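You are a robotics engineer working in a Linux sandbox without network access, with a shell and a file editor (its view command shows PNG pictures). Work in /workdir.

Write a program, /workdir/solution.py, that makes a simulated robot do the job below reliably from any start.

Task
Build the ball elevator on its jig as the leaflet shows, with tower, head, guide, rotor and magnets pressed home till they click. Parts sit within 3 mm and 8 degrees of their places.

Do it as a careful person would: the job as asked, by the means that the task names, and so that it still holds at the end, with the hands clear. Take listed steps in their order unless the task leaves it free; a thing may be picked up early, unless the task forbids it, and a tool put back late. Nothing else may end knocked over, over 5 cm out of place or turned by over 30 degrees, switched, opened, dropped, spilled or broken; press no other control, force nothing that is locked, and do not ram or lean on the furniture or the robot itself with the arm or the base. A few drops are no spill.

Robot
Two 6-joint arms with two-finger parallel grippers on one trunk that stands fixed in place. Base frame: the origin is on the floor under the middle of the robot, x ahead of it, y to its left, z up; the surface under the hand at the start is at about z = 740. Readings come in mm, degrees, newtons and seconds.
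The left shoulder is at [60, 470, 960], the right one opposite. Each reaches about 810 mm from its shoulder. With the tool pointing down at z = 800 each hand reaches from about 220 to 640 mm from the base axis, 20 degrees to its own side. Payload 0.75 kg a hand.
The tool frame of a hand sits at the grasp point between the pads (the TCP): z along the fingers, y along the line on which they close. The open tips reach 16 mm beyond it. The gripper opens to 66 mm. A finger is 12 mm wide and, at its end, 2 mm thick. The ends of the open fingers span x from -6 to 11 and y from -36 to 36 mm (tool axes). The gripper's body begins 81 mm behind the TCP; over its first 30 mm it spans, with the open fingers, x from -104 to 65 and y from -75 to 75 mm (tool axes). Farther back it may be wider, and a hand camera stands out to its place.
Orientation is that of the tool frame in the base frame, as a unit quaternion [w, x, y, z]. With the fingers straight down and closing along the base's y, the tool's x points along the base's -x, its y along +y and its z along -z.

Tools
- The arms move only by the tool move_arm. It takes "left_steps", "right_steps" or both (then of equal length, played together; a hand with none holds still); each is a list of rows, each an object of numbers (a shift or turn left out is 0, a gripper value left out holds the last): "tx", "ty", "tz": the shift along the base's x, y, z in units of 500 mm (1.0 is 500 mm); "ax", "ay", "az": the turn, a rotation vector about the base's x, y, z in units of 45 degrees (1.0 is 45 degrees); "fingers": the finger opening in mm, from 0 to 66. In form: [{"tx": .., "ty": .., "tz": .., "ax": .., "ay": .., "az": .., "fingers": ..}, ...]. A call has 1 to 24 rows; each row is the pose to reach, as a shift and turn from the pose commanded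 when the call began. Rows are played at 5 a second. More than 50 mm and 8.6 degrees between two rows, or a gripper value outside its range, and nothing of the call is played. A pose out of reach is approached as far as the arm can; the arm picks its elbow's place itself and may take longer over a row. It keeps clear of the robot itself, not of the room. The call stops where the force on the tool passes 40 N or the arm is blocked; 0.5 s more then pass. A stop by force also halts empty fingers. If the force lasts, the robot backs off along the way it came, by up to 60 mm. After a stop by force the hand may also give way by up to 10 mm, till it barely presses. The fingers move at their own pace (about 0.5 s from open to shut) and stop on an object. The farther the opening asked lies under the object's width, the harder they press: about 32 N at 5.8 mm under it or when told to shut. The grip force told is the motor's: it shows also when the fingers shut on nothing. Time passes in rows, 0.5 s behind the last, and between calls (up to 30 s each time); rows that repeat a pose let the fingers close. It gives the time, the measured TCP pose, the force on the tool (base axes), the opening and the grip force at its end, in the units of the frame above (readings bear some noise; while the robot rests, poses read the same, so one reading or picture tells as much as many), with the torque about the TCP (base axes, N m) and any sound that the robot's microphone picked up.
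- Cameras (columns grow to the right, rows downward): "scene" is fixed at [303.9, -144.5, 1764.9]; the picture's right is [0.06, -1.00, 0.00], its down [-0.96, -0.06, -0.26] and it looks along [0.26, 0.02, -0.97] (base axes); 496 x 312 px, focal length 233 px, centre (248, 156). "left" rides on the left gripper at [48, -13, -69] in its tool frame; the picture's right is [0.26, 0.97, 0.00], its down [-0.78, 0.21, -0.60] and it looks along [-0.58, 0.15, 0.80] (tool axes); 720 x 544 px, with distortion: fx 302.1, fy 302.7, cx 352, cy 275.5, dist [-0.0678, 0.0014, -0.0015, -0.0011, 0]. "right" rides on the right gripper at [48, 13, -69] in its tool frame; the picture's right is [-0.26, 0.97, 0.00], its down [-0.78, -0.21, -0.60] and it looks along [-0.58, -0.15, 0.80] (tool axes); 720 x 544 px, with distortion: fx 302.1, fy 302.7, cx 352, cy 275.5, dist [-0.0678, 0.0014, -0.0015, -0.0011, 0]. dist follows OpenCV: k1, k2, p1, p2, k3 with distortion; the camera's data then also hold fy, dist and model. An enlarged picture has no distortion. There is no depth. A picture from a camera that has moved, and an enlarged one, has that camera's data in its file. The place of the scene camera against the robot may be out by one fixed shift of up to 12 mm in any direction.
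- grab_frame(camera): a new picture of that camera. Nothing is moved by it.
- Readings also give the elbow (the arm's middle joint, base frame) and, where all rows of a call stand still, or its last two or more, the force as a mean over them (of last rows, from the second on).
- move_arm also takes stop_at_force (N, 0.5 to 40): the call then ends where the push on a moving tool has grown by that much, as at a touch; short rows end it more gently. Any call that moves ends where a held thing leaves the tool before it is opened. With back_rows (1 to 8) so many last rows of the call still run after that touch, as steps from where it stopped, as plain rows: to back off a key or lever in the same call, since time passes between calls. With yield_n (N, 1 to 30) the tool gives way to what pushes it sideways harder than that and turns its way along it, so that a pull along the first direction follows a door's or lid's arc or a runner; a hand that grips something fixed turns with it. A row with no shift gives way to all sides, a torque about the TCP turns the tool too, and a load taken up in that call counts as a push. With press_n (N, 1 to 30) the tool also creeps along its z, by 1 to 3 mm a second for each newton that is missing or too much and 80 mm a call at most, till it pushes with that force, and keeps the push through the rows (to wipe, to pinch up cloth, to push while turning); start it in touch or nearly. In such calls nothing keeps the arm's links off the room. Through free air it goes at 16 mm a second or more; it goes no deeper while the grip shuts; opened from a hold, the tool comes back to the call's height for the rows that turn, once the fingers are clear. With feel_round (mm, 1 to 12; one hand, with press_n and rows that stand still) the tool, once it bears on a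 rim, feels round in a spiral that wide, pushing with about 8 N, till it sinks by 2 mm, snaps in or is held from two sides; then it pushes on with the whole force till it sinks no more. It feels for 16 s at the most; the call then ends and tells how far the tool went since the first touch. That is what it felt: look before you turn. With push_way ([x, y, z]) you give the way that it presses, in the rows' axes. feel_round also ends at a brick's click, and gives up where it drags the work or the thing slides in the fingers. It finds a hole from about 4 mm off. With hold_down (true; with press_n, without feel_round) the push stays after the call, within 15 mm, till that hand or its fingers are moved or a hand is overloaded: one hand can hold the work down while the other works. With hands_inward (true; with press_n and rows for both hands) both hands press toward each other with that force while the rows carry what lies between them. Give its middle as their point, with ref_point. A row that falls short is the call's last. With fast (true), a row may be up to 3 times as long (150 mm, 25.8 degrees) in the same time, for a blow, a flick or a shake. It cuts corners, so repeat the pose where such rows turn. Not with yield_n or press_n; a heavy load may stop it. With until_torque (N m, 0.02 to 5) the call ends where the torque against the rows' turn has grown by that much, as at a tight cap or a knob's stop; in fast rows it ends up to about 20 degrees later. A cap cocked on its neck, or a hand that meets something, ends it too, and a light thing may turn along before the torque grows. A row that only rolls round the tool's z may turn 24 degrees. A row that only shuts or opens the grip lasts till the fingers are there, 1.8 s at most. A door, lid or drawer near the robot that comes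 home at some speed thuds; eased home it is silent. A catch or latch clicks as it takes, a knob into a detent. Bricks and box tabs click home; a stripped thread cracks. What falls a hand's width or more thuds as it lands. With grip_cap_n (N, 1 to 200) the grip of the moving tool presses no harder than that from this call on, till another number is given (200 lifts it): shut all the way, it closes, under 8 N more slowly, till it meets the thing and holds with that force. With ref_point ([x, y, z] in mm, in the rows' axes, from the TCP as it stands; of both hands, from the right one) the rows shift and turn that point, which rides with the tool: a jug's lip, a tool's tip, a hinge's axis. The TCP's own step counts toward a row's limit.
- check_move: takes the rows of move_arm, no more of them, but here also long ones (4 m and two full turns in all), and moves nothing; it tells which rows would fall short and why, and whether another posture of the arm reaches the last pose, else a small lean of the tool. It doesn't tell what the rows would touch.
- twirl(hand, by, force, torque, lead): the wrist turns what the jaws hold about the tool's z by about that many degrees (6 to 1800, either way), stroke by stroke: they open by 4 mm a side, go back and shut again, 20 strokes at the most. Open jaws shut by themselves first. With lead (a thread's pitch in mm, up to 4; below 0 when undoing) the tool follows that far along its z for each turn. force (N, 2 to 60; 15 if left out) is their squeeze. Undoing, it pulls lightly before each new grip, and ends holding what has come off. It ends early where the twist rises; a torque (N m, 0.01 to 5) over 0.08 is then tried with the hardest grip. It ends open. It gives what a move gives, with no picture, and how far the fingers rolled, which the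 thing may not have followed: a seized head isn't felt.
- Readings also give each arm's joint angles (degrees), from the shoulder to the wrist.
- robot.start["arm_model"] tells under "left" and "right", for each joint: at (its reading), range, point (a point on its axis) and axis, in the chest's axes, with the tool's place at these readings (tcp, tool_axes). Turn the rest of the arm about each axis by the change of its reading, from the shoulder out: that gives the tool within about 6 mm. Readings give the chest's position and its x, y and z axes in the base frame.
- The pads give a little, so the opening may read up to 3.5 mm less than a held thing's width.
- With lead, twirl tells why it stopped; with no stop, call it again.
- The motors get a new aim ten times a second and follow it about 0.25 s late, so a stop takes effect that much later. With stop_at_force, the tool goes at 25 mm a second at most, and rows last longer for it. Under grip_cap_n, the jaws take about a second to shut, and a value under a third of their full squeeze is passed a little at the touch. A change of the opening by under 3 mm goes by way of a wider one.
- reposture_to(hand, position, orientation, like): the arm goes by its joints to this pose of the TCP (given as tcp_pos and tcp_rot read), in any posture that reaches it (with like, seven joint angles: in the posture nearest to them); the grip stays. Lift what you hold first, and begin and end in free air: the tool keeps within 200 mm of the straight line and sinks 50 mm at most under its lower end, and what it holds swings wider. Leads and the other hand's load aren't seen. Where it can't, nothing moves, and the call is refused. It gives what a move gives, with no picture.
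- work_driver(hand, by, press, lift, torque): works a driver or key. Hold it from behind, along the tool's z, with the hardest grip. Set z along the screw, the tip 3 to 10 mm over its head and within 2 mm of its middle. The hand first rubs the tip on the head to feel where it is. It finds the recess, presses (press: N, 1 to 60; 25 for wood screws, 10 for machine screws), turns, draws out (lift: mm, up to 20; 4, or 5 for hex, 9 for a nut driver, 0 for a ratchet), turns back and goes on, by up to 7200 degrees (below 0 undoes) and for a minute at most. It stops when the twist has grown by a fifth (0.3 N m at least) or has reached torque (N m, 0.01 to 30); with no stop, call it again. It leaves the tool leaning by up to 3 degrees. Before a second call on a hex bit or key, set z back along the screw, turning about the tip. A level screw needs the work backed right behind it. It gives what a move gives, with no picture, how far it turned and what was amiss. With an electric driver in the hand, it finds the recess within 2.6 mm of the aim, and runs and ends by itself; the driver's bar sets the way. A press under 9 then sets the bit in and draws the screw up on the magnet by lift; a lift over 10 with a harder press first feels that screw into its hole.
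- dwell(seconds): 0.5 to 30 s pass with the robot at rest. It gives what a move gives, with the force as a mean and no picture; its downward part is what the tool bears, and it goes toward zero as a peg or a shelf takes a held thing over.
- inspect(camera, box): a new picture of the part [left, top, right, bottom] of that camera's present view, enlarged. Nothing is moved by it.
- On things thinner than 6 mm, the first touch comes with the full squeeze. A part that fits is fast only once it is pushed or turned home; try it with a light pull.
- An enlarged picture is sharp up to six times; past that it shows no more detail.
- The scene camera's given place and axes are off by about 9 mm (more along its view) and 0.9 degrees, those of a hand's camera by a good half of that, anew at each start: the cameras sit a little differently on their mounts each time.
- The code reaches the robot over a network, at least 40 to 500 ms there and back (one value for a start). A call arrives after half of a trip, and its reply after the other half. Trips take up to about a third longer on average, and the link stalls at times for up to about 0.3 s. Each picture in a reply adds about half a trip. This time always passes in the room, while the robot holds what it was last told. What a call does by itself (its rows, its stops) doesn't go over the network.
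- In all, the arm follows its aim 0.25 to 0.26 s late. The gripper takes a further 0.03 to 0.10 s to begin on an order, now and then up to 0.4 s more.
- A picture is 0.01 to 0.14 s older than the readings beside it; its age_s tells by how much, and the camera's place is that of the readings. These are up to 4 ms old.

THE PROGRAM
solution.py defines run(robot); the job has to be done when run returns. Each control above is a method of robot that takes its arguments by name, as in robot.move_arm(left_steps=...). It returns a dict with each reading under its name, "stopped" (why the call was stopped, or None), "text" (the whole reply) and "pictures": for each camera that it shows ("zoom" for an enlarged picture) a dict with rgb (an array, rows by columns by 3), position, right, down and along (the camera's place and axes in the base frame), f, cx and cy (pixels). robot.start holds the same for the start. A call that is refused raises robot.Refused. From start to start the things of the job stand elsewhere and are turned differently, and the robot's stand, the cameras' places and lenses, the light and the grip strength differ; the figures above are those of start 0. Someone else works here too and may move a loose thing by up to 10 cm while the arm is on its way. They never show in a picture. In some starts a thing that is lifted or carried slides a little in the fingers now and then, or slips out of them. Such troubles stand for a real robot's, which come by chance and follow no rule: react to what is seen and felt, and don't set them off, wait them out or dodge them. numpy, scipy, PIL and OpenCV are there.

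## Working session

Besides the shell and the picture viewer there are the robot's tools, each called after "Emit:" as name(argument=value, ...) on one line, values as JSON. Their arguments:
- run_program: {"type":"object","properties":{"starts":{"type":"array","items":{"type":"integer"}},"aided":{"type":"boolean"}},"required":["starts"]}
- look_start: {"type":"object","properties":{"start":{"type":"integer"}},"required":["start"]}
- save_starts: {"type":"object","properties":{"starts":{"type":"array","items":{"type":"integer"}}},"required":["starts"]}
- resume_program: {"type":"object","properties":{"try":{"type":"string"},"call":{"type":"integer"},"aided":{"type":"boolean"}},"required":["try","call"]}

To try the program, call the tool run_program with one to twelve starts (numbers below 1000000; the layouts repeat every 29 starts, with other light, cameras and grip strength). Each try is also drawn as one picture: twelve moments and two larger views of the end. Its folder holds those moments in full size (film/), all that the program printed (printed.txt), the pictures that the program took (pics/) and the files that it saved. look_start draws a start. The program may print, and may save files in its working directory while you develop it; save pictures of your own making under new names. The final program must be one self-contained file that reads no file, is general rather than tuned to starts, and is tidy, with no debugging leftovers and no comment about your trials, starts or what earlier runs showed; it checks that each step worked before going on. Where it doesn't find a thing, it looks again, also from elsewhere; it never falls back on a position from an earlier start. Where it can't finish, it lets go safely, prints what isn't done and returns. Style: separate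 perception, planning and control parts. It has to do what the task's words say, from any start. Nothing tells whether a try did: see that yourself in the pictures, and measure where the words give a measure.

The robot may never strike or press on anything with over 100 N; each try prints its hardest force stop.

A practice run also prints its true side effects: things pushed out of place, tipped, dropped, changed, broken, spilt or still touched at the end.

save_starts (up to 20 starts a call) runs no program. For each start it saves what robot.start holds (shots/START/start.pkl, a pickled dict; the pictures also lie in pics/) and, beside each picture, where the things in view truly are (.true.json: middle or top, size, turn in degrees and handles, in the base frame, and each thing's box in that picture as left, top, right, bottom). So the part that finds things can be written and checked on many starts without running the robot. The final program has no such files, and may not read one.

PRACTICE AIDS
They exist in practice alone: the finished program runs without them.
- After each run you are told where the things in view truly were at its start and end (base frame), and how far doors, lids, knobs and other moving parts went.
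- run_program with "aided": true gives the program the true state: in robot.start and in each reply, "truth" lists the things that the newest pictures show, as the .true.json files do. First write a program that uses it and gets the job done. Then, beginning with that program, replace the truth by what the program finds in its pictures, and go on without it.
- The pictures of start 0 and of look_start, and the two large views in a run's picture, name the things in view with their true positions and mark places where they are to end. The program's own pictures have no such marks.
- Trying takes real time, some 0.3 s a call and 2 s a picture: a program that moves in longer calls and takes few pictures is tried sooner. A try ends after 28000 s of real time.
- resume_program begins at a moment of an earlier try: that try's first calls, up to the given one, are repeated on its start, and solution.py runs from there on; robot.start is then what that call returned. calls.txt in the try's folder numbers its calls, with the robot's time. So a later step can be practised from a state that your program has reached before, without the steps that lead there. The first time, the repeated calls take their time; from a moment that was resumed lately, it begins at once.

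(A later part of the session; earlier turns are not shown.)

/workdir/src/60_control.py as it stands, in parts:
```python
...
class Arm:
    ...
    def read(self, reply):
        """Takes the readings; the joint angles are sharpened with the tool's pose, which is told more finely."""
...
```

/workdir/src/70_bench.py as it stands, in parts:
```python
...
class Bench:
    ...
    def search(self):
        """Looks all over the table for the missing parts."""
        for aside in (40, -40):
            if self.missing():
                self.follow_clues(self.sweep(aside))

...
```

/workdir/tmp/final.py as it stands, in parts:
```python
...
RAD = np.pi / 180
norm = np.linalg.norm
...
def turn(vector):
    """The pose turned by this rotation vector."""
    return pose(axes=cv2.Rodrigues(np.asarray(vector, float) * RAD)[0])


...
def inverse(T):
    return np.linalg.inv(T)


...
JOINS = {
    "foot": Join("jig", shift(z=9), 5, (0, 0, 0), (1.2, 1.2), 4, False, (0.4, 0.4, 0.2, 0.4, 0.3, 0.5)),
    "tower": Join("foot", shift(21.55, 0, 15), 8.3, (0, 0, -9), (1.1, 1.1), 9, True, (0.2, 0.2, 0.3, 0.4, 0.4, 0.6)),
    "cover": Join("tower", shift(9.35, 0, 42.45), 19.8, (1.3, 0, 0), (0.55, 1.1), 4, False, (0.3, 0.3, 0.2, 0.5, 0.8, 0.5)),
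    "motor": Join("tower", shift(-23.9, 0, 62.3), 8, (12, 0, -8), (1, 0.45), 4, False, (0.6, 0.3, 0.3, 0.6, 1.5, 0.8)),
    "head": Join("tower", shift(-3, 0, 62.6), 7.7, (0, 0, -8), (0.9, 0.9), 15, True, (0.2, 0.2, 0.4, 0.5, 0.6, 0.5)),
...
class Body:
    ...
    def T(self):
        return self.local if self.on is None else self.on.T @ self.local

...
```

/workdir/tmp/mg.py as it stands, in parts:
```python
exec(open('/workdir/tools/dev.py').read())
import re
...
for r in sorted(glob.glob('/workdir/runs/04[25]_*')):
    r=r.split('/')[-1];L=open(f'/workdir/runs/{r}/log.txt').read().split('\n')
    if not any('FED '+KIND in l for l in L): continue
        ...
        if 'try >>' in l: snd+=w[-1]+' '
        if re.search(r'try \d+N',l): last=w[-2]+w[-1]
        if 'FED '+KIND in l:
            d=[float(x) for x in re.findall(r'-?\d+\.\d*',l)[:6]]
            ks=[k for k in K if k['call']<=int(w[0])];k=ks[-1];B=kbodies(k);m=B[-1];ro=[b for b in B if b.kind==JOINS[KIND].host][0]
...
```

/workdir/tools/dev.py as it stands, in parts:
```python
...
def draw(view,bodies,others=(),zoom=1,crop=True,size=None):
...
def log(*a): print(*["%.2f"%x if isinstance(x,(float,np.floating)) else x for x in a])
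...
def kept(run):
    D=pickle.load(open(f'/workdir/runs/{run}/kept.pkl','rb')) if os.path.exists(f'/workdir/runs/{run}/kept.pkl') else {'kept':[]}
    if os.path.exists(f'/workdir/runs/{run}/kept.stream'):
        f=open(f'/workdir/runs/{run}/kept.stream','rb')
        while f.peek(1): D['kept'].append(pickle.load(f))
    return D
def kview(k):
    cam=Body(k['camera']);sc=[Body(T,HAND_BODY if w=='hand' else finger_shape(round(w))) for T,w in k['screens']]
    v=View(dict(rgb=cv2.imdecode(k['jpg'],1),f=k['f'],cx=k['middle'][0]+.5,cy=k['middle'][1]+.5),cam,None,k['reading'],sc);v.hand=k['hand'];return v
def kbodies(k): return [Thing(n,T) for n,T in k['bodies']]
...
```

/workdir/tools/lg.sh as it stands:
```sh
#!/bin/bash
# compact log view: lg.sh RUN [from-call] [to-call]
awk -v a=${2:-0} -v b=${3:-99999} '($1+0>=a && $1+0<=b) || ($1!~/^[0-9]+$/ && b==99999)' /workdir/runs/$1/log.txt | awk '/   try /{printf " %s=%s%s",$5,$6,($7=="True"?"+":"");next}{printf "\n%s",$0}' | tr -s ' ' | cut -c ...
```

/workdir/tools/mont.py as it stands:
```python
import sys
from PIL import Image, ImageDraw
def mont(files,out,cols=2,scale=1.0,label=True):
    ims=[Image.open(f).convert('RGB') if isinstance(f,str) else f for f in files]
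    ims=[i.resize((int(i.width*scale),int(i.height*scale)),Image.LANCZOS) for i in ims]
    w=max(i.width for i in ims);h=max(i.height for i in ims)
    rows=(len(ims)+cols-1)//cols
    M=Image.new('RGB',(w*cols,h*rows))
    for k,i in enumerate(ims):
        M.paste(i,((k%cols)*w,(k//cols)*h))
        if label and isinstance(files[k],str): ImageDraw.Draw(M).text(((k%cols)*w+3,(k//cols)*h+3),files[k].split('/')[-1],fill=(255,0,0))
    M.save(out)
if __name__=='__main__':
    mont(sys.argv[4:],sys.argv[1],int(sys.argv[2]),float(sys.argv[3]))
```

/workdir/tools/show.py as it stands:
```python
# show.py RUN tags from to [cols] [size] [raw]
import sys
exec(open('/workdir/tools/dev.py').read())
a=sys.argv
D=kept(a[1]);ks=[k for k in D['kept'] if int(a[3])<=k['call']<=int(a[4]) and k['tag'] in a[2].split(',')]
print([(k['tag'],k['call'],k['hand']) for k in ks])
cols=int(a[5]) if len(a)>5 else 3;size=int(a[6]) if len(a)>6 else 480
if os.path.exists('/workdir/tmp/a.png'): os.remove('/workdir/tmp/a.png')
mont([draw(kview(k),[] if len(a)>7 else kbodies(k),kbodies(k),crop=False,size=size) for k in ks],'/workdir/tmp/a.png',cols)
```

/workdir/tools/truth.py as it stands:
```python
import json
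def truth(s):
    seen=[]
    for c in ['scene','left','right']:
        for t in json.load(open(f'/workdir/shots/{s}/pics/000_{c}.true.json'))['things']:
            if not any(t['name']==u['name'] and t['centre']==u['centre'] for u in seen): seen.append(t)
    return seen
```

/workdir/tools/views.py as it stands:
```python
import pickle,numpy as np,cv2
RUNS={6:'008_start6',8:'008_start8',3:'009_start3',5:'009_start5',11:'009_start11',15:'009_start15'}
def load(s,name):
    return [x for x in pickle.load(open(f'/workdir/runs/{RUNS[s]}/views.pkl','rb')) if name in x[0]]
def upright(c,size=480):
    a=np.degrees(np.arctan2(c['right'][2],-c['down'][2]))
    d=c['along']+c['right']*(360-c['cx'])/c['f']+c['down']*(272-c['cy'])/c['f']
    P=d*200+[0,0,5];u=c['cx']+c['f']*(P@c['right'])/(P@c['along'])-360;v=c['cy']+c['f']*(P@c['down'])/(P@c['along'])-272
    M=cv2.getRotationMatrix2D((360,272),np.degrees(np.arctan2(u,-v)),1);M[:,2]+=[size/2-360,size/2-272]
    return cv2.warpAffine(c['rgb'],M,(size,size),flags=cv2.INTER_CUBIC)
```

```bash
cd /workdir && export OMP_NUM_THREADS=1; W=260 tools/lg.sh 045_start9 870 958; timeout 200 python3 tools/show.py 045_start9 line 890 950 5 380
```

```text
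 870 1407 116 audit 5 mot -1 z0.1 0.4/2 rot 96 z-0.3 0.3/1 gui 90 z0.1 0.4/1 cov 91 z0.0 0.3/1 mag 75 z-0.1 0.2/1 foo 87 z-0.2 0.2/1 hea 70 z0.4 0.4/1 tow 75 z0.2 0.2/1
 870 1407 116 SAVED 870
 870 1407 122 route magnet 6.11 2.37 3.73 best [0.95 inf] [ 3. inf]
 870 1407 122 PICK magnet left [-0.87 0. -0.5 ] [0. 1. 0.] 10
 873 1420 122 glance magnet 0.85 [0.17 0.32 0.06] 0.17 t=-.5,1.5,1.2 t=-.0,.1,-.2
 877 1426 122 glance magnet 0.81 [-0.21 0.08 0.12] 0.03 t=-1.2,-.7,-.1 t=.8,.0,-.4
 882 1434 122 gripped magnet 8.60 10 [-0.71 -0.25 0.32 0.04 -0.22 0.13] q=41/97
 884 1436 122 hold magnet 8.60 [ 0.4 -0.3 -1.7 0.2 -0.9 0.4] q=98/98
 888 1438 123 line up 0.85 [ 0.5 -0.1 -0.7] q=96/96
 894 1445 124 line up 0.86 [ 0.5 0.3 -0.1] [-0.6 0.3 -0.3 0.8 1.4 -0. ] ma2=89 ma0=80 ma1=95
 894 1445 124 STEADY tower 1.39 [-0.87 0. -0.5 ] [ 0. 0. 36.]
 898 1451 125 line up 0.86 [0. 0.2 0.6] t=-.4,-.3,.8
 902 1456 125 line up 0.88 [-0.2 0.3 0.5] t=.6,.0,-.1
 906 1463 125 gripped tower 41.20 42 [-0.28 0.21 0.06 -0.14 0.1 0.17] q=98/97
 910 1464 126 line up 0.83 [ 0.7 0.5 -0.4] t=.2,.3,-.5 e=-.7,-.2,.3 e=-.1,.2,-2.5 q=97/97
 916 1470 127 line up 0.81 [ 1. 0.6 -0.8] 0N=3.5/0.7/0.1 0N=2.4/0.4/0.2 0N=0.9/0.3/0.2 0N=0.2/0.3/0.2 0N=-0.2/0.6/0.2 2N=-1.5/1.0/-0.0 2N=-1.6/1.0/-0.0 4N=-1.9/1.1/-0.1 4N=-2.1/1.2/-0.1 q=85/85
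 929 1482 127 line up 0.84 [ 1.7 0.3 -1. ] 
 929 1482 127 FED magnet [ 0.2 0.3 0.5 2. -3. -2.2] 6 1 0N=1.2/0.7/0.4 2N=0.8/0.9/0.3 4N=-0.5/1.1/-0.2 4N=-1.0/1.3/-0.4 5N=-1.0/1.4/-0.5 q=85/86
 938 1490 128 line up 0.83 [ 1.2 0.1 -1.1] 
 938 1490 128 FED magnet [ 0.1 0.4 0.3 2.4 -2.6 -3.1] 6 1 0N=1.1/0.1/0.3 2N=0.7/0.7/0.2 4N=0.0/1.2/0.0 4N=-0.1/1.0/0.0 6N=-0.5/1.3/-0.1 6N=-0.9/1.3/-0.3 6N=-0.9/1.4/-0.3 >>=POP q=89/89
 949 1500 129 line up 0.83 [ 1.2 0.2 -1.1] 
 949 1500 129 FED magnet [ 0.3 0.5 0.8 2.7 -2.1 -4.6] 6 2
 958 1518 132 audit 4 mot -1 z-0.0 0.4/2 rot 97 z0.0 0.1/2 gui 86 z0.2 0.8/1 cov 92 z0.0 0.3/1 mag 55 z1.7 2.8/2 mag 75 z0.5 0.6/10 foo 81 z-0.1 0.3/0 hea 80 z0.6 0.7/1 tow 76 z0.2 0.2/1
 958 1518 132 SAVED 958
 958 1518 135 PRESS magnet [3.47 inf]
 958 1518 135 STEADY tower 1.39 [-0.87 0. -0.5 ] [ 0. 0. 36.]

[('line', 894, 'left'), ('line', 894, 'left'), ('line', 894, 'right'), ('line', 898, 'right'), ('line', 898, 'right'), ('line', 902, 'right'), ('line', 902, 'right'), ('line', 910, 'left'), ('line', 910, 'left'), ('line', 916, 'left'), ('line', 916, 'left'), ('line', 929, 'left'), ('line', 929, 'left'), ('line', 938, 'left'), ('line', 938, 'left'), ('line', 949, 'left'), ('line', 949, 'left')]
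```

View /workdir/tmp/a.png

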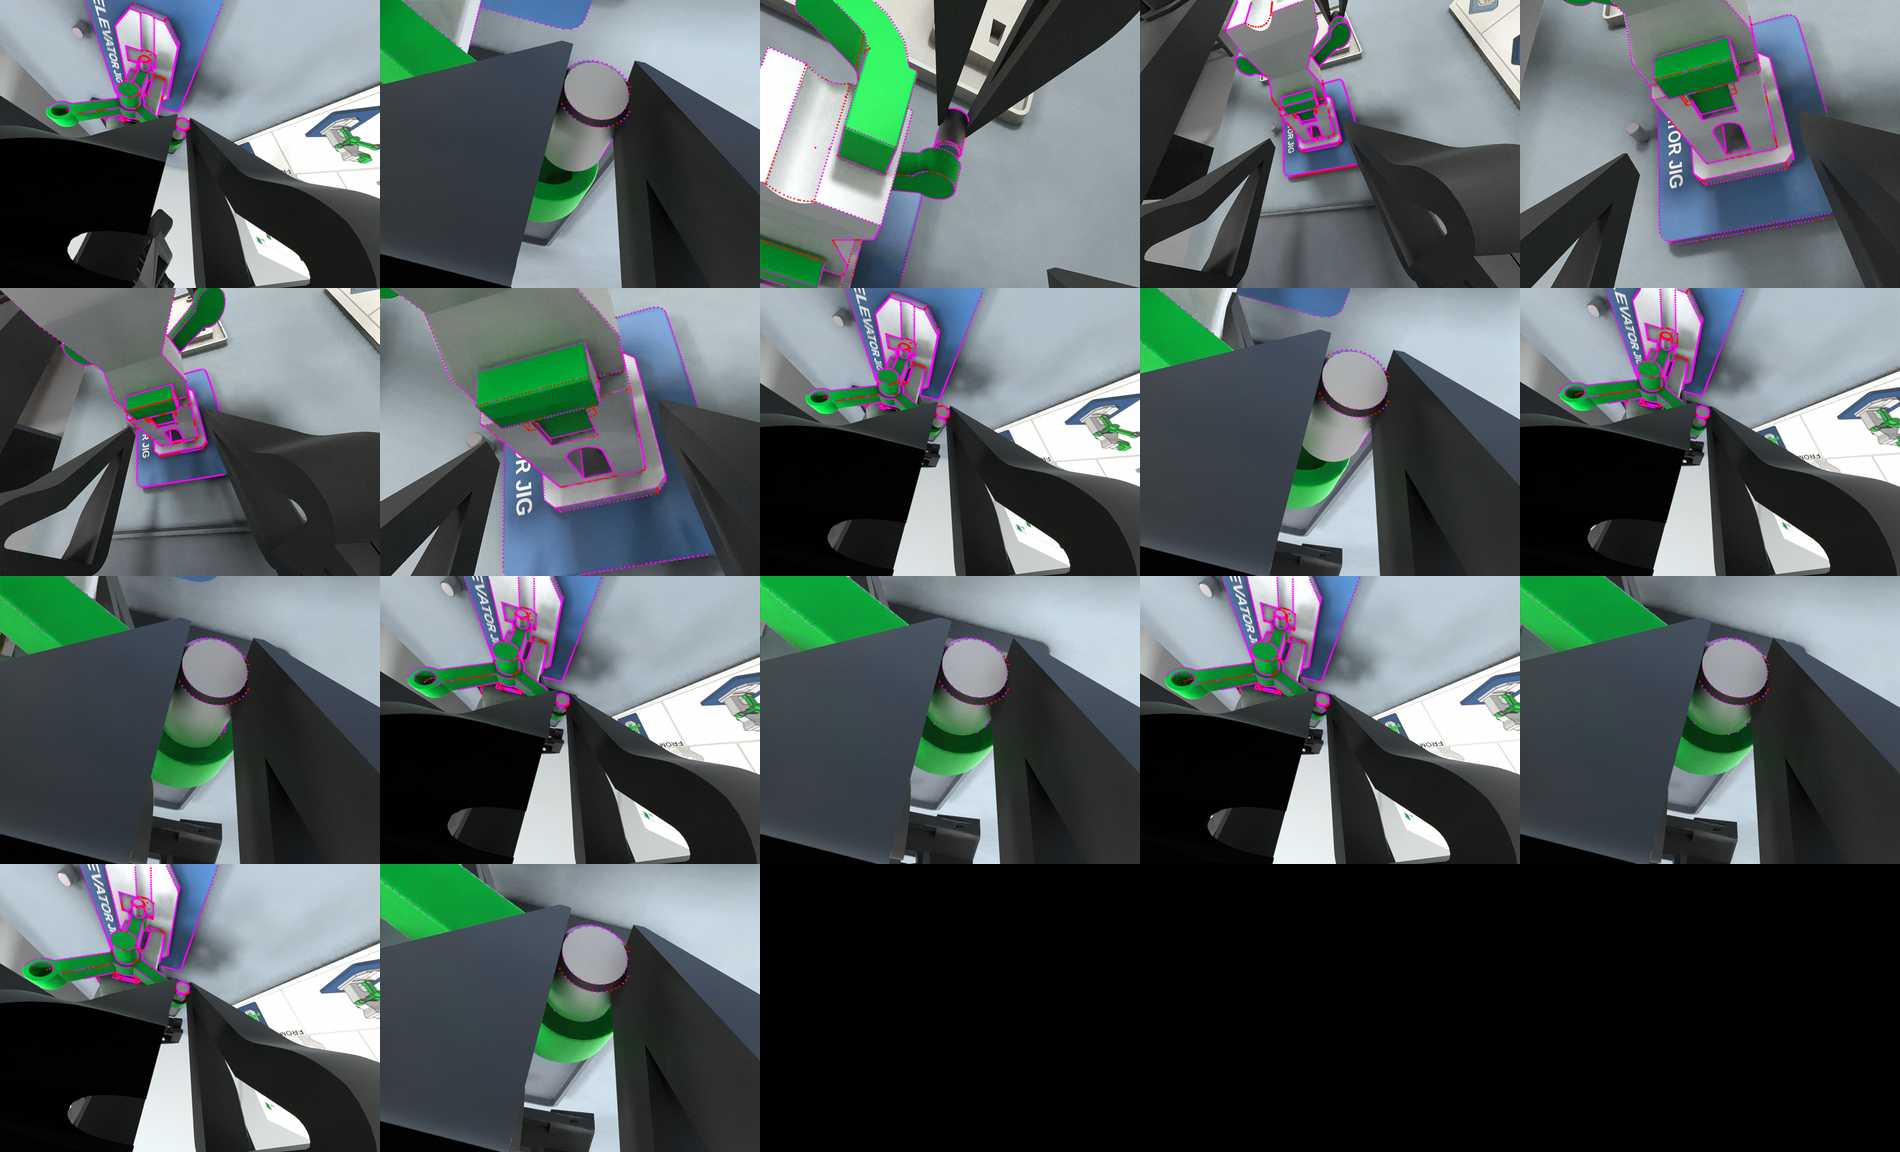

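```bash
cd /workdir && cat > tmp/mg2.py <<'E'
exec(open('/workdir/tools/dev.py').read())
import re
KIND=sys.argv[1]
for r in sorted(glob.glob('/workdir/runs/%s_*'%sys.argv[2])):
    r=r.split('/')[-1];L=open(f'/workdir/runs/{r}/log.txt').read().split('\n')
    if not any('FED '+KIND in l for l in L): continue
    K=[k for k in kept(r)['kept'] if k['tag']=='line'];s=''
    for l in L:
        w=l.split()
        if 'PICK' in l or 'STEADY' in l: s=''
        if 'try >>' in l: s+=w[-1]+' '
        if 'try e ' in l: s+='e'+w[-1]+' '
        if re.search(r'try \d+N',l): s+=w[-2].replace('0N','')+w[-1].split('/')[0]+' '
        if 'FED '+KIND in l:
            d=[float(x) for x in re.findall(r'-?\d+\.\d*',l)[:6]]
            k=[k for k in K if k['call']<=int(w[0])][-1];B=kbodies(k);m=B[-1];ro=[b for b in B if b.kind==JOINS[KIND].host][0];tw=[b for b in B if b.kind=='tower'][0]
            S=min((ro.T@turn(Z*a)@JOINS[KIND].seat for a in(0,120,240)),key=lambda S:norm(S[:3,3]-m.T[:3,3]))
            ax=(inverse(S)@m.T)[:2,2]/RAD; rt=(S[:3,:3].T@-tw.T[:3,0])[:2]/RAD
            tool=inverse(tw.T)@k['screens'][0][0]
            print(r[4:].replace('start',''),w[0],'lo' if m.T[2,3]<800 else 'up','h%.1f'%d[2],'m%.0f,%.0f r%.0f,%.0f'%(*ax,*rt),'z%.1f,%.1f,%.1f x%.1f'%(*tool[:3,2],tool[2,0]),'|',s)
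        if 'FED' in l: s=''
E
export OMP_NUM_THREADS=1; timeout 500 python3 tmp/mg2.py magnet 045
```

```text
10 899 lo h-0.3 m-1,0 r-1,-1 z0.9,-0.2,-0.4 x-0.7 | e1.1,.4,-.7 e.7,.2,-2.3 3.3 2N0.8 1N-0.4 1N-0.8 SNAP 3N-1.1 
10 959 up h7.6 m5,12 r-0,1 z1.0,0.0,-0.3 x1.0 | e.3,-1.1,.5 e.1,-.4,-.7 e-.7,1.1,-3.4 
10 1210 lo h5.0 m-0,0 r-1,-0 z0.9,-0.2,-0.3 x-0.8 | e.4,.9,1.0 e.5,1.7,.4 e.6,2.2,.1 e-.2,.7,.6 POP e.2,1.3,-.2 
10 1469 lo h5.9 m-18,-1 r-2,1 z0.8,-0.0,-0.6 x0.8 | e-.4,-.1,-.3 e-.0,.4,-2.4 
10 1483 lo h9.0 m-3,-0 r-7,-0 z0.9,0.0,-0.5 x0.9 | e.3,-.4,1.1 e.2,-1.0,.5 POP e.4,-1.3,-.0 
11 1155 lo h0.7 m-6,-0 r-8,1 z0.9,-0.2,-0.5 x-0.8 | e.8,.3,-.6 e.3,.2,-1.7 4.4 3.8 3.1 2.4 1.5 0.5 0.1 2N-1.4 2N-2.7 2N-2.9 4N-3.7 
11 1164 lo h-0.9 m-7,-2 r-8,-0 z0.9,-0.2,-0.5 x-0.8 | 1.0 2N0.7 4N-0.3 4N-0.8 5N-1.0 
11 1172 lo h0.4 m-9,1 r-11,1 z0.9,-0.1,-0.5 x-0.8 | -0.4 2N-0.4 4N-0.6 6N-0.7 POP 
13 920 lo h-2.4 m1,0 r0,0 z0.9,0.3,-0.4 x-0.8 | e-.1,.2,-.1 e.2,.4,-2.1 3.8 2.6 2.1 2N-0.5 1N-2.3 1N-3.2 
13 925 lo h-3.1 m1,0 r0,0 z0.9,0.3,-0.4 x-0.7 | -3.1 
13 930 lo h-3.6 m1,0 r0,0 z0.9,0.3,-0.4 x-0.7 | -3.9 
13 1088 up h6.1 m-2,-1 r-1,0 z1.0,0.2,-0.0 x-0.5 | e.0,1.3,-.2 e.1,1.0,-2.1 
13 1098 up h5.6 m-2,-1 r-1,0 z1.0,0.2,-0.0 x-0.5 | e-.1,.9,-1.0 e.7,.3,-2.7 
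13 1119 up h-0.3 m-2,-1 r-2,1 z1.0,0.2,-0.0 x-0.5 | e.4,.8,-.8 e.3,-.1,-1.8 2.5 0.9 -0.1 -0.5 SNAP 2N-1.9 
13 1223 up h5.6 m-1,0 r0,-1 z0.8,0.3,-0.5 x0.7 | e.0,-.6,-.3 e.1,-.4,-1.7 
13 1235 up h5.9 m-1,-0 r-1,-1 z0.8,0.3,-0.5 x0.7 | e-.6,-.7,-.5 e-.5,-.3,-1.8 
13 1258 up h-0.0 m-1,2 r-1,-1 z0.8,0.3,-0.5 x0.7 | e-1.0,.1,-.7 e-.3,.5,-1.8 3.6 2.7 2.0 0.8 0.0 -0.7 -1.0 SNAP 2N-2.4 
14 1007 lo h-3.8 m-1,3 r-1,-0 z0.9,0.0,-0.5 x-0.9 | e.2,.1,-.4 e-.3,.2,-1.5 3.8 2.5 1.3 0.8 2N0.3 SNAP 4N-1.6 
14 1080 up h-0.2 m-3,-2 r-1,1 z1.0,0.0,-0.3 x-1.0 | e.2,-.5,-.2 e-.2,-.6,-1.6 4.1 3.4 2.1 1.6 0.3 -0.2 SNAP 2N-1.4 
14 1176 up h-0.0 m-2,1 r-1,-1 z1.0,0.0,0.0 x-0.3 | e-.0,-.5,-.9 e-.2,.0,-2.1 1.4 0.1 SNAP -1.5 
15 628 lo h-1.3 m-0,-1 r-1,-0 z0.9,-0.1,-0.5 x-0.8 | e-.8,-.4,-.1 e-1.0,-.9,-1.4 e-1.0,-.8,-3.4 2.6 1.9 0.9 0.4 0.3 SNAP 2N-1.0 
15 704 up h5.8 m-1,2 r-0,-1 z1.0,0.1,-0.1 x-1.0 | e.6,-.9,-.9 e.6,-.7,-1.7 
15 729 up h0.3 m-8,5 r-3,1 z1.0,0.1,-0.1 x-1.0 | e-.2,-.7,-.5 e-.2,-.7,-1.3 e1.4,-.8,-4.8 3.0 2.7 2N1.1 2N0.5 2N0.4 4N-0.9 4N-1.3 4N-1.5 
15 739 up h0.4 m-9,6 r-3,2 z1.0,0.1,-0.1 x-1.0 | 1.1 2N0.5 2N0.3 4N-0.1 5N-0.4 5N-0.6 
15 749 up h0.5 m-10,6 r-3,1 z1.0,0.1,-0.1 x-1.0 | 1.1 2N0.6 2N0.6 4N0.1 4N0.1 6N-0.1 
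15 1161 up h6.1 m-2,-0 r-1,-2 z1.0,0.1,-0.1 x-1.0 | e.2,-.6,-.8 e.3,-.3,-1.8 
15 1174 up h5.4 m-1,2 r-1,-1 z1.0,0.0,-0.1 x-1.0 | e.8,-.4,-.5 e.7,-.3,-1.7 
15 1195 up h0.3 m-3,2 r-1,-0 z1.0,0.1,-0.1 x-1.0 | e.0,-.8,-.2 e.1,-.6,-1.6 4.5 3.5 2.4 1.6 1.4 2N-1.0 SNAP 1N-1.3 
15 1283 up h11.9 m-32,-31 r-0,1 z0.2,0.2,-0.9 x0.2 | e.0,-.1,-.4 e-.3,-.4,-2.4 
15 1407 up h5.9 m-5,-7 r-0,0 z0.2,0.3,-0.9 x0.2 | e-.0,-.6,-.3 e-.1,-.9,-1.6 
15 1418 up h5.4 m-5,-5 r-2,0 z0.2,0.2,-0.9 x0.2 | e.1,-.9,-.3 e-.0,-.7,-.9 e-1.3,-.7,-3.2 
15 1430 up h8.7 m-29,-28 r1,4 z0.2,0.2,-0.9 x0.2 | e-.6,.2,-.2 e-.5,-.1,-1.7 
17 702 lo h-1.2 m-0,0 r-1,0 z0.9,-0.1,-0.5 x-0.9 | e.4,-.5,-.2 e-.1,-.6,-1.5 e-.7,-.8,-3.2 3.0 2.7 2N0.9 2N-0.1 SNAP 2N-1.1 
17 799 up h5.4 m-1,0 r-1,2 z1.0,-0.0,-0.1 x-1.0 | e-.4,-.9,.0 e-.2,-.5,-1.9 
17 811 up h5.8 m-1,-2 r-1,2 z1.0,-0.0,-0.1 x-1.0 | e.4,-.2,-.6 e1.0,-.1,-1.8 
17 821 up h5.4 m-1,-2 r-1,1 z1.0,-0.0,-0.1 x-1.0 | e.7,-.3,-1.0 e1.1,-.4,-2.7 
17 835 up h5.5 m-1,-1 r-1,2 z1.0,-0.0,-0.1 x-1.0 | e-.2,-.6,-.4 e.4,-.5,-2.0 
17 854 up h0.0 m-3,-2 r-1,1 z1.0,-0.0,-0.1 x-1.0 | e-.2,-1.2,-.3 e-.1,-.7,-1.9 4.5 4.2 2N1.1 1N-0.9 SNAP 1N-1.6 
17 922 up h0.1 m-1,1 r-2,-1 z0.9,0.1,-0.4 x-0.9 | e-.3,-1.1,-.7 e-.3,-.3,-1.9 2.7 1.6 1.0 0.7 SNAP 2N-1.9 
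3 789 lo h1.0 m-2,-2 r-4,-1 z0.9,-0.1,-0.4 x-0.9 | e-.5,-.3,.6 e-.4,-.3,-1.7 1.2 2N-1.0 1N-1.1 3N-1.9 3N-2.2 4N-2.6 4N-2.8 
3 795 lo h-0.2 m-1,2 r-3,1 z0.9,-0.1,-0.4 x-0.9 | 1.7 SNAP 2N0.8 
3 857 up h6.8 m-5,2 r-1,-0 z1.0,0.1,-0.1 x-1.0 | e.8,.6,-.3 e.7,.4,-1.5 e1.8,-.1,-4.4 
3 867 up h5.9 m-2,2 r-1,-1 z1.0,0.0,-0.1 x-1.0 | e.1,-.5,-.5 e.5,.4,-2.2 
3 878 up h6.2 m-2,3 r-1,-1 z1.0,0.0,-0.1 x-1.0 | e.9,-.2,-.6 e.9,.3,-1.6 
3 900 up h1.0 m-5,6 r-3,1 z1.0,0.1,-0.1 x-1.0 | e.5,.1,-.0 e.3,.1,-1.9 4.3 2N0.8 1N-0.1 1N-0.9 1N-0.9 3N-1.9 3N-2.3 4N-2.4 
3 910 up h0.9 m-7,8 r-3,2 z1.0,0.1,-0.1 x-1.0 | 1.8 2N0.9 2N0.8 4N0.5 5N0.2 POP 5N-0.4 SNAP 
3 1263 up h-0.2 m-1,1 r-1,-1 z1.0,0.0,-0.1 x-1.0 | e.5,.3,-.2 e-.1,-.2,-1.6 3.8 2N1.4 1N-0.4 1N-0.6 SNAP 3N-1.6 
6 1326 lo h8.8 m-2,0 r-4,-0 z0.9,0.2,-0.4 x-0.9 | e.3,.2,-.4 e1.2,-.3,-1.9 
6 1347 lo h0.5 m-1,-2 r-3,-2 z0.9,0.2,-0.4 x-0.9 | e.7,.6,.2 e.3,.7,-1.4 e-.6,.6,-3.4 3.4 2.9 2N1.6 2N0.8 2N0.1 SNAP 2N-0.4 POP 
8 762 lo h0.5 m0,0 r-1,1 z0.8,-0.0,-0.6 x-0.8 | e.1,-.1,-.2 e-.2,-.1,-1.4 e.2,-2.6,-4.4 1.8 1.7 SNAP 2N1.0 
8 817 up h6.0 m-1,0 r-2,-1 z0.9,0.1,-0.5 x0.8 | e-.3,.2,-.1 e-.8,.2,-2.0 
8 827 up h5.5 m-1,2 r-2,0 z0.9,0.1,-0.5 x0.9 | e-.2,-.1,-.2 e.2,-.6,-1.7 
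8 838 up h5.5 m-2,1 r-2,-1 z0.9,0.1,-0.5 x0.9 | e-.6,-.3,-.8 e-.4,-.3,-2.3 
8 857 up h-0.2 m-0,-1 r0,-1 z0.9,0.1,-0.5 x0.9 | e-.7,.3,-.4 e.4,.0,-1.8 4.5 2N0.7 1N-0.6 1N-0.5 SNAP 3N-1.9 
8 932 up h-0.4 m-2,-2 r-1,1 z1.0,0.0,0.0 x-0.3 | e.1,.3,-.5 e.0,.2,-2.0 3.6 2.7 1.5 0.3 -0.7 SNAP -1.6 
9 861 lo h-1.4 m1,-1 r-0,-0 z0.9,-0.0,-0.5 x-0.9 | e-.6,.0,.1 e-.5,-.2,-1.4 e.7,-1.5,-5.6 -0.1 SNAP -0.5 
9 929 up h0.5 m-3,2 r-2,-1 z0.5,-0.0,-0.8 x-0.5 | e-.7,-.2,.3 e-.1,.2,-2.5 3.5 2.4 0.9 0.2 -0.2 2N-1.5 2N-1.6 4N-1.9 4N-2.1 
9 938 up h0.3 m-3,1 r-2,-0 z0.5,0.0,-0.8 x-0.5 | 1.2 2N0.8 4N-0.5 4N-1.0 5N-1.0 
9 949 up h0.8 m-3,1 r-2,-1 z0.5,0.0,-0.8 x-0.5 | 1.1 2N0.7 4N0.0 4N-0.1 6N-0.5 6N-0.9 6N-0.9 POP 
```

```bash
cd /workdir && export OMP_NUM_THREADS=1; W=200 tools/lg.sh 045_start11 1093 1156;  W=200 tools/lg.sh 045_start13 863 921; timeout 200 python3 tools/show.py 045_start11 line 1112 1156 5 380; cp tmp/a.png tmp/b.png; timeout 200 python3 tools/show.py 045_start13 line 884 921 5 380
```

```text
1093 1885 174 poses magnet [0.89 0.39 0.37]
1093 1885 174 pinpoint magnet 0.89 [0.2, 0.15] [375.61 223.8 744. ] rise -0.63
1093 1885 174 SAVED 1093
1093 1885 177 route magnet 4.35 0.63 3.72 best [0.5 inf] [3.53 inf]
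1093 1885 178 PICK magnet left [-0.5 0. -0.87] [0. 1. 0.] 10
1096 1893 178 glance magnet 0.92 [-0.11 -0.2 0.04] 0.03 t=-.0,.9,1.1
1099 1898 178 glance magnet 0.95 [0.05 0.13 0.07] 0.01 t=.2,-1.3,.4 t=-.2,.4,-.5
1104 1906 178 gripped magnet 8.70 10 [ 0.09 -0.56 0.19 0.17 -0.25 -0.07] q=54/93
1106 1908 178 hold magnet 8.70 [ 0.3 0.2 -1. 0.1 0.1 0.1] q=94/90
1111 1915 178 line up 0.81 [0.1 0.5 0.1] q=90/86
1117 1921 179 line up 0.86 [ 0.3 0. -0. ] [-0.1 0. -0.8 -0.1 0.2 0.2] ma2=79 ma0=69 ma1=91
1117 1921 179 STEADY tower 1.48 [-0.87 0. -0.5 ] [ 0. 0. 36.]
1121 1929 180 line up 0.85 [-0.5 0.8 0.5] t=-1.2,.7,.7
1125 1934 180 line up 0.86 [-0.6 0.9 0.3] t=.2,-.6,.2
1129 1941 180 gripped tower 41.40 42 [-0.04 0.62 -0.21 -0.16 0.09 0.2 ] q=94/87
1133 1942 181 line up 0.86 [-0.1 0. 0.1] t=-.5,1.2,-.3 t=-.6,.0,.1 e=.8,.3,-.6 e=.3,.2,-1.7 q=89/87
1140 1950 181 line up 0.84 [0.1 0.2 0.1] 0N=4.4/0.2/0.1 0N=3.8/0.5/0.1 0N=3.1/0.8/0.1 0N=2.4/0.9/0.1 0N=1.5/0.2/0.1 0N=0.5/0.3/0.1 0N=0.1/0.4/0.1 2N=-1.4/0.4/0.2 2N=-2.7/1.2/0.2 2N=-2.9/1.4/0.3 4N=-3.
1155 1965 182 line up 0.82 [0.3 0.2 0.2] 
1155 1965 182 FED magnet [-0.6 0.1 0.7 1.4 6.2 0.8] 4 0 0N=1.0/0.9/0.2


 863 1625 150 poses magnet [0.82 0.82 0.82 0.34 0.34]
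 863 1625 150 pinpoint magnet 0.82 [0.2, 0.15] [ 374.03 -224.16 744. ] rise -0.92
 863 1625 150 SAVED 863
 863 1625 161 route magnet 4.22 0.63 3.59 best [inf 0.5] [ inf 3.41]
 863 1625 161 PICK magnet right [-0.5 0. -0.87] [0. 1. 0.] 10
 867 1648 162 glance magnet 0.79 [0.51 0.52 0.07] 0.05 t=-1.5,-.2,2.1 t=-.0,-1.7,-.7
 871 1655 162 glance magnet 0.88 [ 0.01 -0.07 0.07] 0.05 t=.4,-.8,.1
 875 1662 162 gripped magnet 8.60 10 [-0.55 0.34 -0.25 0.08 0.05 -0.55] q=36/85
 877 1664 162 hold magnet 8.60 [ 1.4 0.3 -0.5 0. 0.2 0. ] q=83/81
 882 1674 163 line up 0.78 [-0.4 0.5 0.7] q=90/87
 888 1682 165 line up 0.80 [-0.5 0.8 0.6] [ 0.1 -0. -0.6 0.4 -0.4 -0. ] ma2=78 ma0=50 ma1=85
 888 1682 165 STEADY tower 1.52 [-0.77 0. -0.64] [ 0. 0. 36.]
 892 1692 166 line up 0.85 [0.3 0.4 0.7] t=-.3,-.3,1.0
 896 1698 166 line up 0.89 [1.1 0. 1. ] t=-.5,.4,.3
 900 1707 167 gripped tower 41.20 42 [ 1.08 -0.46 -0.26 0.15 0.18 0.15] q=86/87
 904 1708 167 line up 0.81 [-0.4 0.8 0.4] t=.2,-.2,-.9 e=-.1,.2,-.1 e=.2,.4,-2.1 q=85/87
 910 1715 168 line up 0.80 [-0.6 0.8 0.5] 0N=3.8/0.2/0.1 0N=2.6/0.8/0.2 0N=2.1/0.7/0.1 2N=-0.5/0.2/0.1 1N=-2.3/0.4/0.0 1N=-3.2/0.3/0.1 q=93/91
 920 1726 168 line up 0.75 [-0.7 0.8 0.5] 
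 920 1726 168 FED magnet [-0.6 0. -2.4 0.5 -0.5 -0.4] 4 0 0N=-3.1/0.9/0.1

[('line', 1117, 'left'), ('line', 1117, 'left'), ('line', 1117, 'right'), ('line', 1121, 'right'), ('line', 1121, 'right'), ('line', 1125, 'right'), ('line', 1125, 'right'), ('line', 1133, 'left'), ('line', 1133, 'left'), ('line', 1140, 'left'), ('line', 1140, 'left'), ('line', 1155, 'left'), ('line', 1155, 'left')]
[('line', 888, 'right'), ('line', 888, 'right'), ('line', 888, 'left'), ('line', 892, 'left'), ('line', 892, 'left'), ('line', 896, 'left'), ('line', 896, 'left'), ('line', 904, 'right'), ('line', 904, 'right'), ('line', 910, 'right'), ('line', 910, 'right'), ('line', 920, 'right'), ('line', 920, 'right')]
```

View /workdir/tmp/b.png

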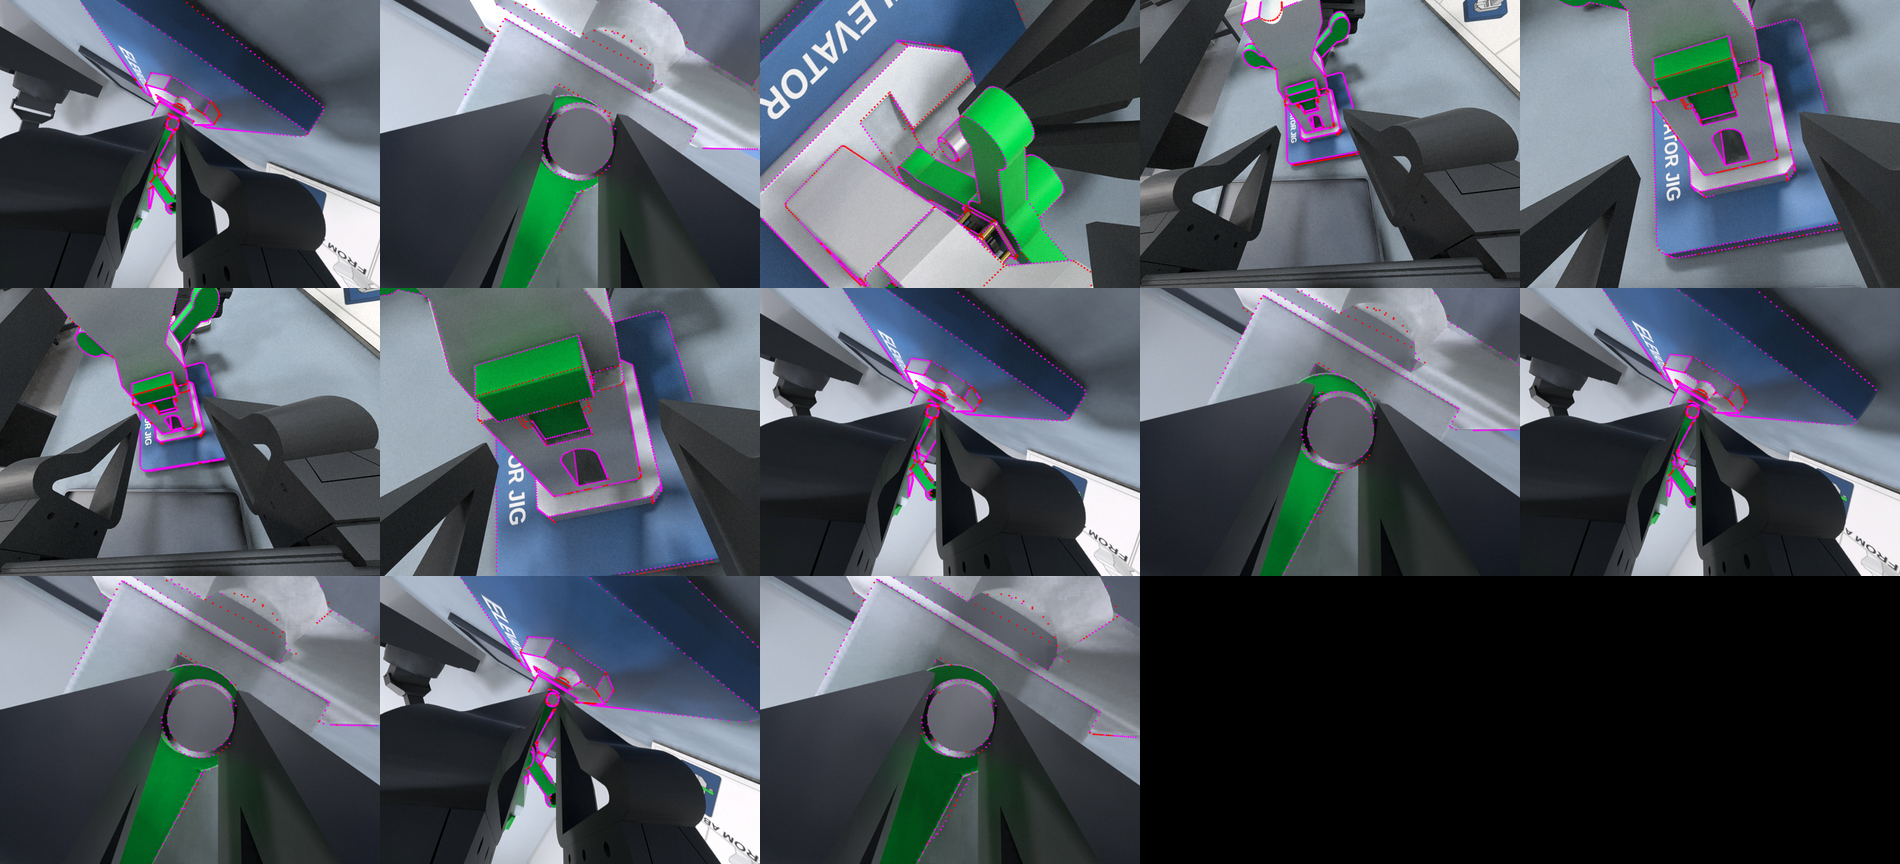

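View /workdir/tmp/a.png

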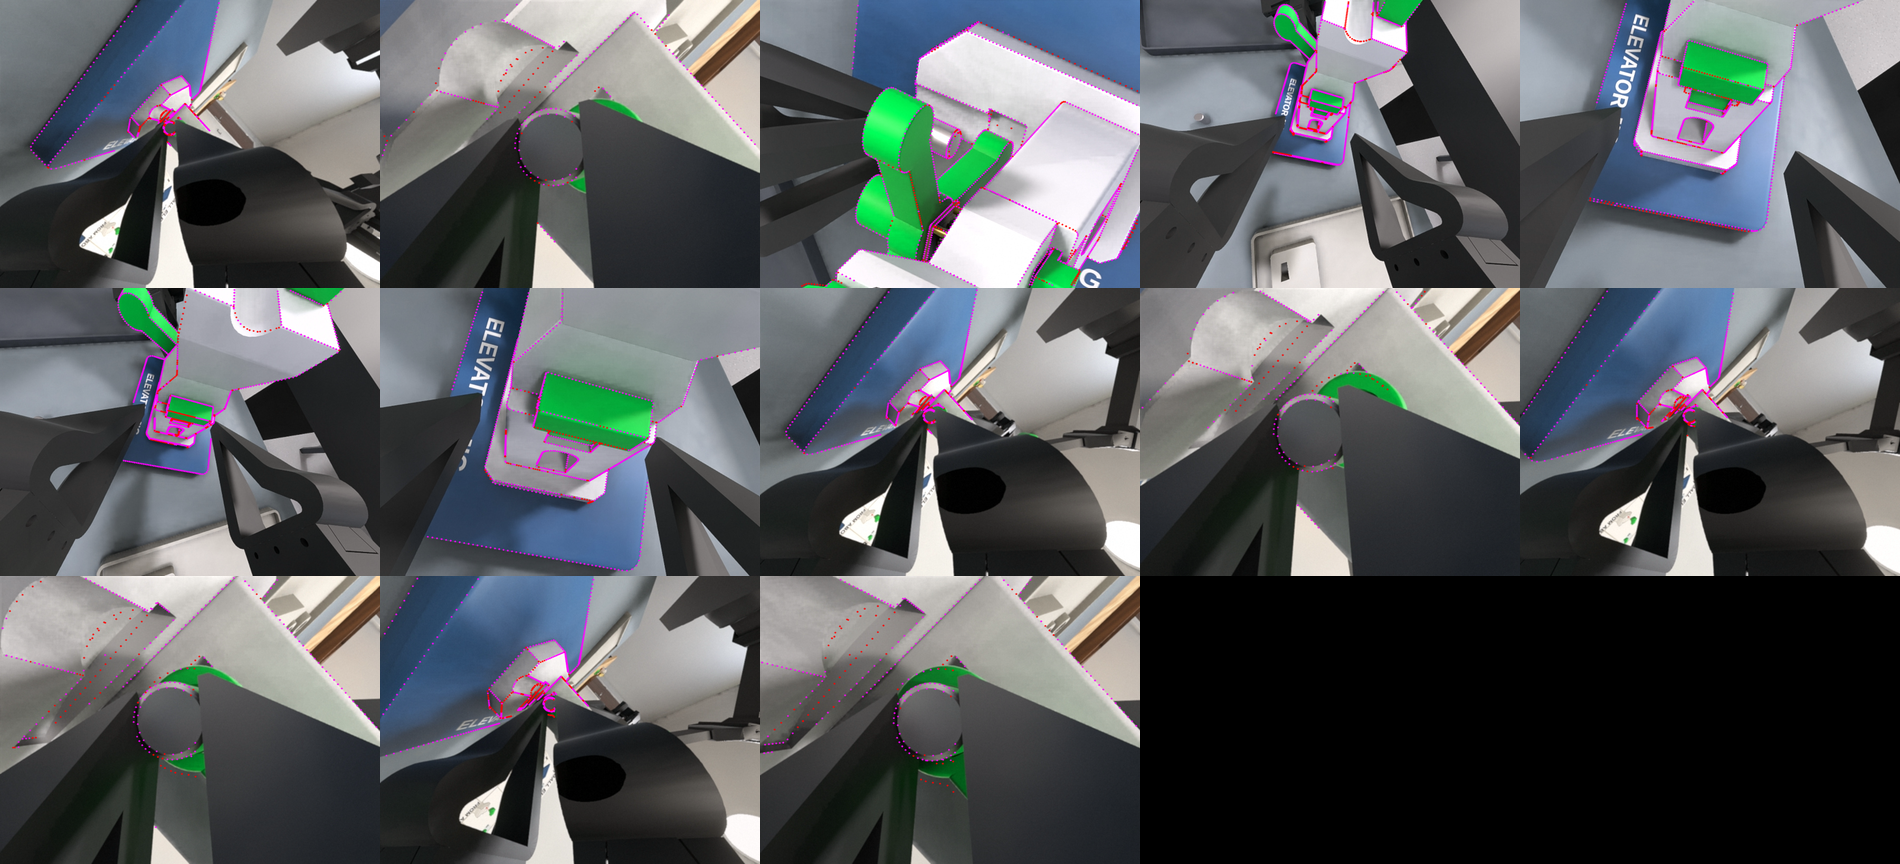

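```bash
cd /workdir && export OMP_NUM_THREADS=1; cat > tmp/z.py <<'E'
exec(open('/workdir/tools/dev.py').read())
ims=[]
for a in sys.argv[1:]:
    s,c,i=a.split(':');ks=[k for k in kept('045_start'+s)['kept'] if k['call']==int(c) and k['tag']=='line'];k=ks[int(i)]
    im=draw(kview(k),kbodies(k),kbodies(k),zoom=2,crop=False);w,h=im.size;ims.append(im.crop((w//2-320,h//2-400,w//2+320,h//2+300)))
mont(ims,'/workdir/tmp/a.png',3)
E
timeout 200 python3 tmp/z.py 13:904:1 13:910:1 13:920:1 11:1133:1 11:1140:1 11:1155:1; sed -n '/^class Trace/,/^def fit/p' src/30_vision.py; grep -n -A12 "^def seat_ties" src/*.py
```

```text
class Trace:
    """The edges of one body as one view should show them, and the edges that it does show nearby."""

    def __init__(self, view, body, others=(), most=400):
        self.view, self.body = view, body
        T, eye = body.T, view.eye
        points, ways, outwards, rim = body.shape.outline(apply(inverse(T), eye), most)
        world = apply(T, points)
        self.whole = len(points)
        seen = view.shows(view.project(world)) & (np.abs((unit(world - eye) * (ways @ T[:3, :3].T)).sum(1)) < 0.97)
        for other in view.screens + list(others):
            if other is not body and seen.any():
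                margin = 0.8 if other.shape.colour == "black" else -0.05
                seen[seen] = ~other.hides(world[seen] + unit(eye - world[seen]) * 0.4, eye, margin)
        self.points, self.rim, world = points[seen], rim[seen], world[seen]
        self.pixels = view.project(world)
        along = unit(view.project(world + 0.1 * ways[seen] @ T[:3, :3].T) - self.pixels)
        self.normals = along[:, ::-1] * (1, -1)
        out = view.project(world + 0.1 * outwards[seen] @ T[:3, :3].T) - self.pixels
        self.normals *= np.where((self.normals * out).sum(1) < 0, -1, 1)[:, None]
        self.scale = view.f / max(20.0, (body.centre - eye) @ view.camera.T[:3, 2])

    def __len__(self):
        return len(self.points)

    def search(self, reach):
        """Finds the three clearest edges within reach (pixels) across each point."""
        level = int(np.clip(np.ceil(np.log2(reach / 12)), 0, 3))
        steps = np.arange(-np.ceil(reach / 2 ** level) - 1, np.ceil(reach / 2 ** level) + 2)
        lines = self.pixels[:, None] / 2 ** level + steps[:, None] * self.normals[:, None]
        aside = self.normals[:, None, ::-1] * (1.5, -1.5)
        gx, gy = ((sample(g, lines - aside) + sample(g, lines + aside)) / 2 for g in self.view.slopes(level))
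        nx, ny = np.float32(self.normals).T[:, :, None, None]
        across, along = gx * nx + gy * ny, gx * ny - gy * nx
        strength = np.sqrt(np.einsum("ijk,ijk->ij", across, across) / 3)
        askew = np.sqrt(np.einsum("ijk,ijk->ij", along, along) / 3)
        trust = np.ones(len(self))
        hue = HUES.get(self.body.shape.colour)
        if hue is not None:
            strength[self.rim] = np.maximum(-across[self.rim] @ hue, 0)
            askew[self.rim] = np.abs(along[self.rim] @ hue)
            trust[~self.rim] = 0.6
        left, here, right = strength[:, :-2], strength[:, 1:-1], strength[:, 2:]
        clear = np.maximum(here - 1.5 * askew[:, 1:-1] - 0.5, 0) * (here >= left) * (here > right)
        best = np.argsort(-clear, axis=1)[:, :3]
        left, here, right, clear = (np.take_along_axis(a, best, 1) for a in (left, here, right, clear))
        offsets = (steps[best + 1] + 0.5 * (right - left) / np.maximum(2 * here - left - right, 1e-3)) * 2 ** level
        self.found = (self.pixels * self.normals).sum(1)[:, None] + np.where(clear > 0, offsets, 0)
        halo = (np.abs(best - best[:, :1]) < 5) & (here < 0.25 * here[:, :1])
        self.clarity = clear / (clear + 2.5) * ~halo
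        self.trust = trust

    def misses(self, tolerance):
        """For each point the way (pixels) to the edge that suits it best, and how far that edge is believed."""
        now = (self.view.project(apply(self.body.T, self.points)) * self.normals).sum(1)
        misses = self.found - now[:, None]
        belief = self.clarity * np.maximum(1 - (misses / tolerance) ** 2, 0) ** 2
        best = np.arange(len(self)), belief.argmax(1)
        return misses[best], belief[best]

    def weights(self, reach, share):
        """The misses and their weights in a fit that searched so far (mm) and admits that share of it."""
        miss, belief = self.misses(max(2.0, share * reach * self.scale))
        noise = 0.35 ** 2 + (max(0.05, 0.08 * reach) * self.scale) ** 2
        return miss, belief * self.trust / noise * min(1.0, 40 / len(self))

    def rates(self, body):
        """How fast each point crosses its edge, in pixels, as that body is nudged with it."""
        camera, world = self.view.camera.T, apply(self.body.T, self.points)
        local = apply(inverse(camera), world)
        depth = np.maximum(local[:, 2:], 1.0)
        inward = (self.normals * local[:, :2]).sum(1, keepdims=True) / depth
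        T = body.T
        rate = np.hstack([self.normals, -inward]) * self.view.f / depth @ camera[:3, :3].T @ T[:3, :3]
        return np.hstack([rate, np.cross(apply(inverse(T), world), rate) * RAD])

    def support(self, rim_only=False):
        """The share of the points that lie on an edge of the picture."""
        if len(self) < 8:
            return 0.0
        _, belief = self.misses(max(2.0, 0.45 * self.scale))
        weights = self.rim + 0.0 if rim_only else np.where(self.rim, 1.0, self.trust ** 3)
        return float(np.minimum(2.5 * belief, 1) @ weights / max(weights.sum(), 1))


class Tie:
    """What is known beforehand: a body's pose relative to another (or to the base frame), and how surely."""

    def __init__(self, body, spread, to=None, T=None, axes=None):
        """The spread is (mm, degrees), or six such numbers along and about the axes of a pose riding on the body."""
        self.body, self.to = body, to
        self.T = self.now() if T is None else T
        spread = np.repeat(spread, 3) if len(spread) == 2 else np.asarray(spread)
        self.weights = np.diag(1.0 / spread) @ (np.eye(6) if axes is None else carry_over(axes))

    def now(self):
        return self.body.T if self.to is None else inverse(self.to.T) @ self.body.T

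    def rows(self, free):
        J = np.zeros((6, 6 * len(free)))
        for i, body in enumerate(free):
            sign = (body in self.body.chain()) - (self.to is not None and body in self.to.chain())
            if sign:
                J[:, 6 * i:6 * i + 6] = sign * carry_over(inverse(body.T) @ self.body.T)
        return self.weights @ J, self.weights @ difference(self.now(), self.T)


def fit(pairs, free, ties, reaches, others=(), most=400):
src/40_finding.py:384:def seat_ties(parts, slack=1.0):
src/40_finding.py-385-    return [Tie(part, np.multiply(JOINS[part.kind].play, slack), part.on, part.seat) for part in parts]
src/40_finding.py-386-
src/40_finding.py-387-
src/40_finding.py-388-def camera_tie(view, point):
src/40_finding.py-389-    """What is known of the pose of a camera that looks at this point."""
src/40_finding.py-390-    return Tie(view.camera, (1.5, 0.3), axes=inverse(view.camera.T) @ pose(point))
src/40_finding.py-391-
src/40_finding.py-392-
src/40_finding.py-393-def fit_elevator(views, built):
src/40_finding.py-394-    """Fits the parts on the jig to these views; gives how well each is borne out, for those that can be seen."""
src/40_finding.py-395-    cameras, pairs = [view.camera for view in views], list(itertools.product(views, built))
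src/40_finding.py-396-    ties = [camera_tie(view, built[0].centre) for view in views]
```

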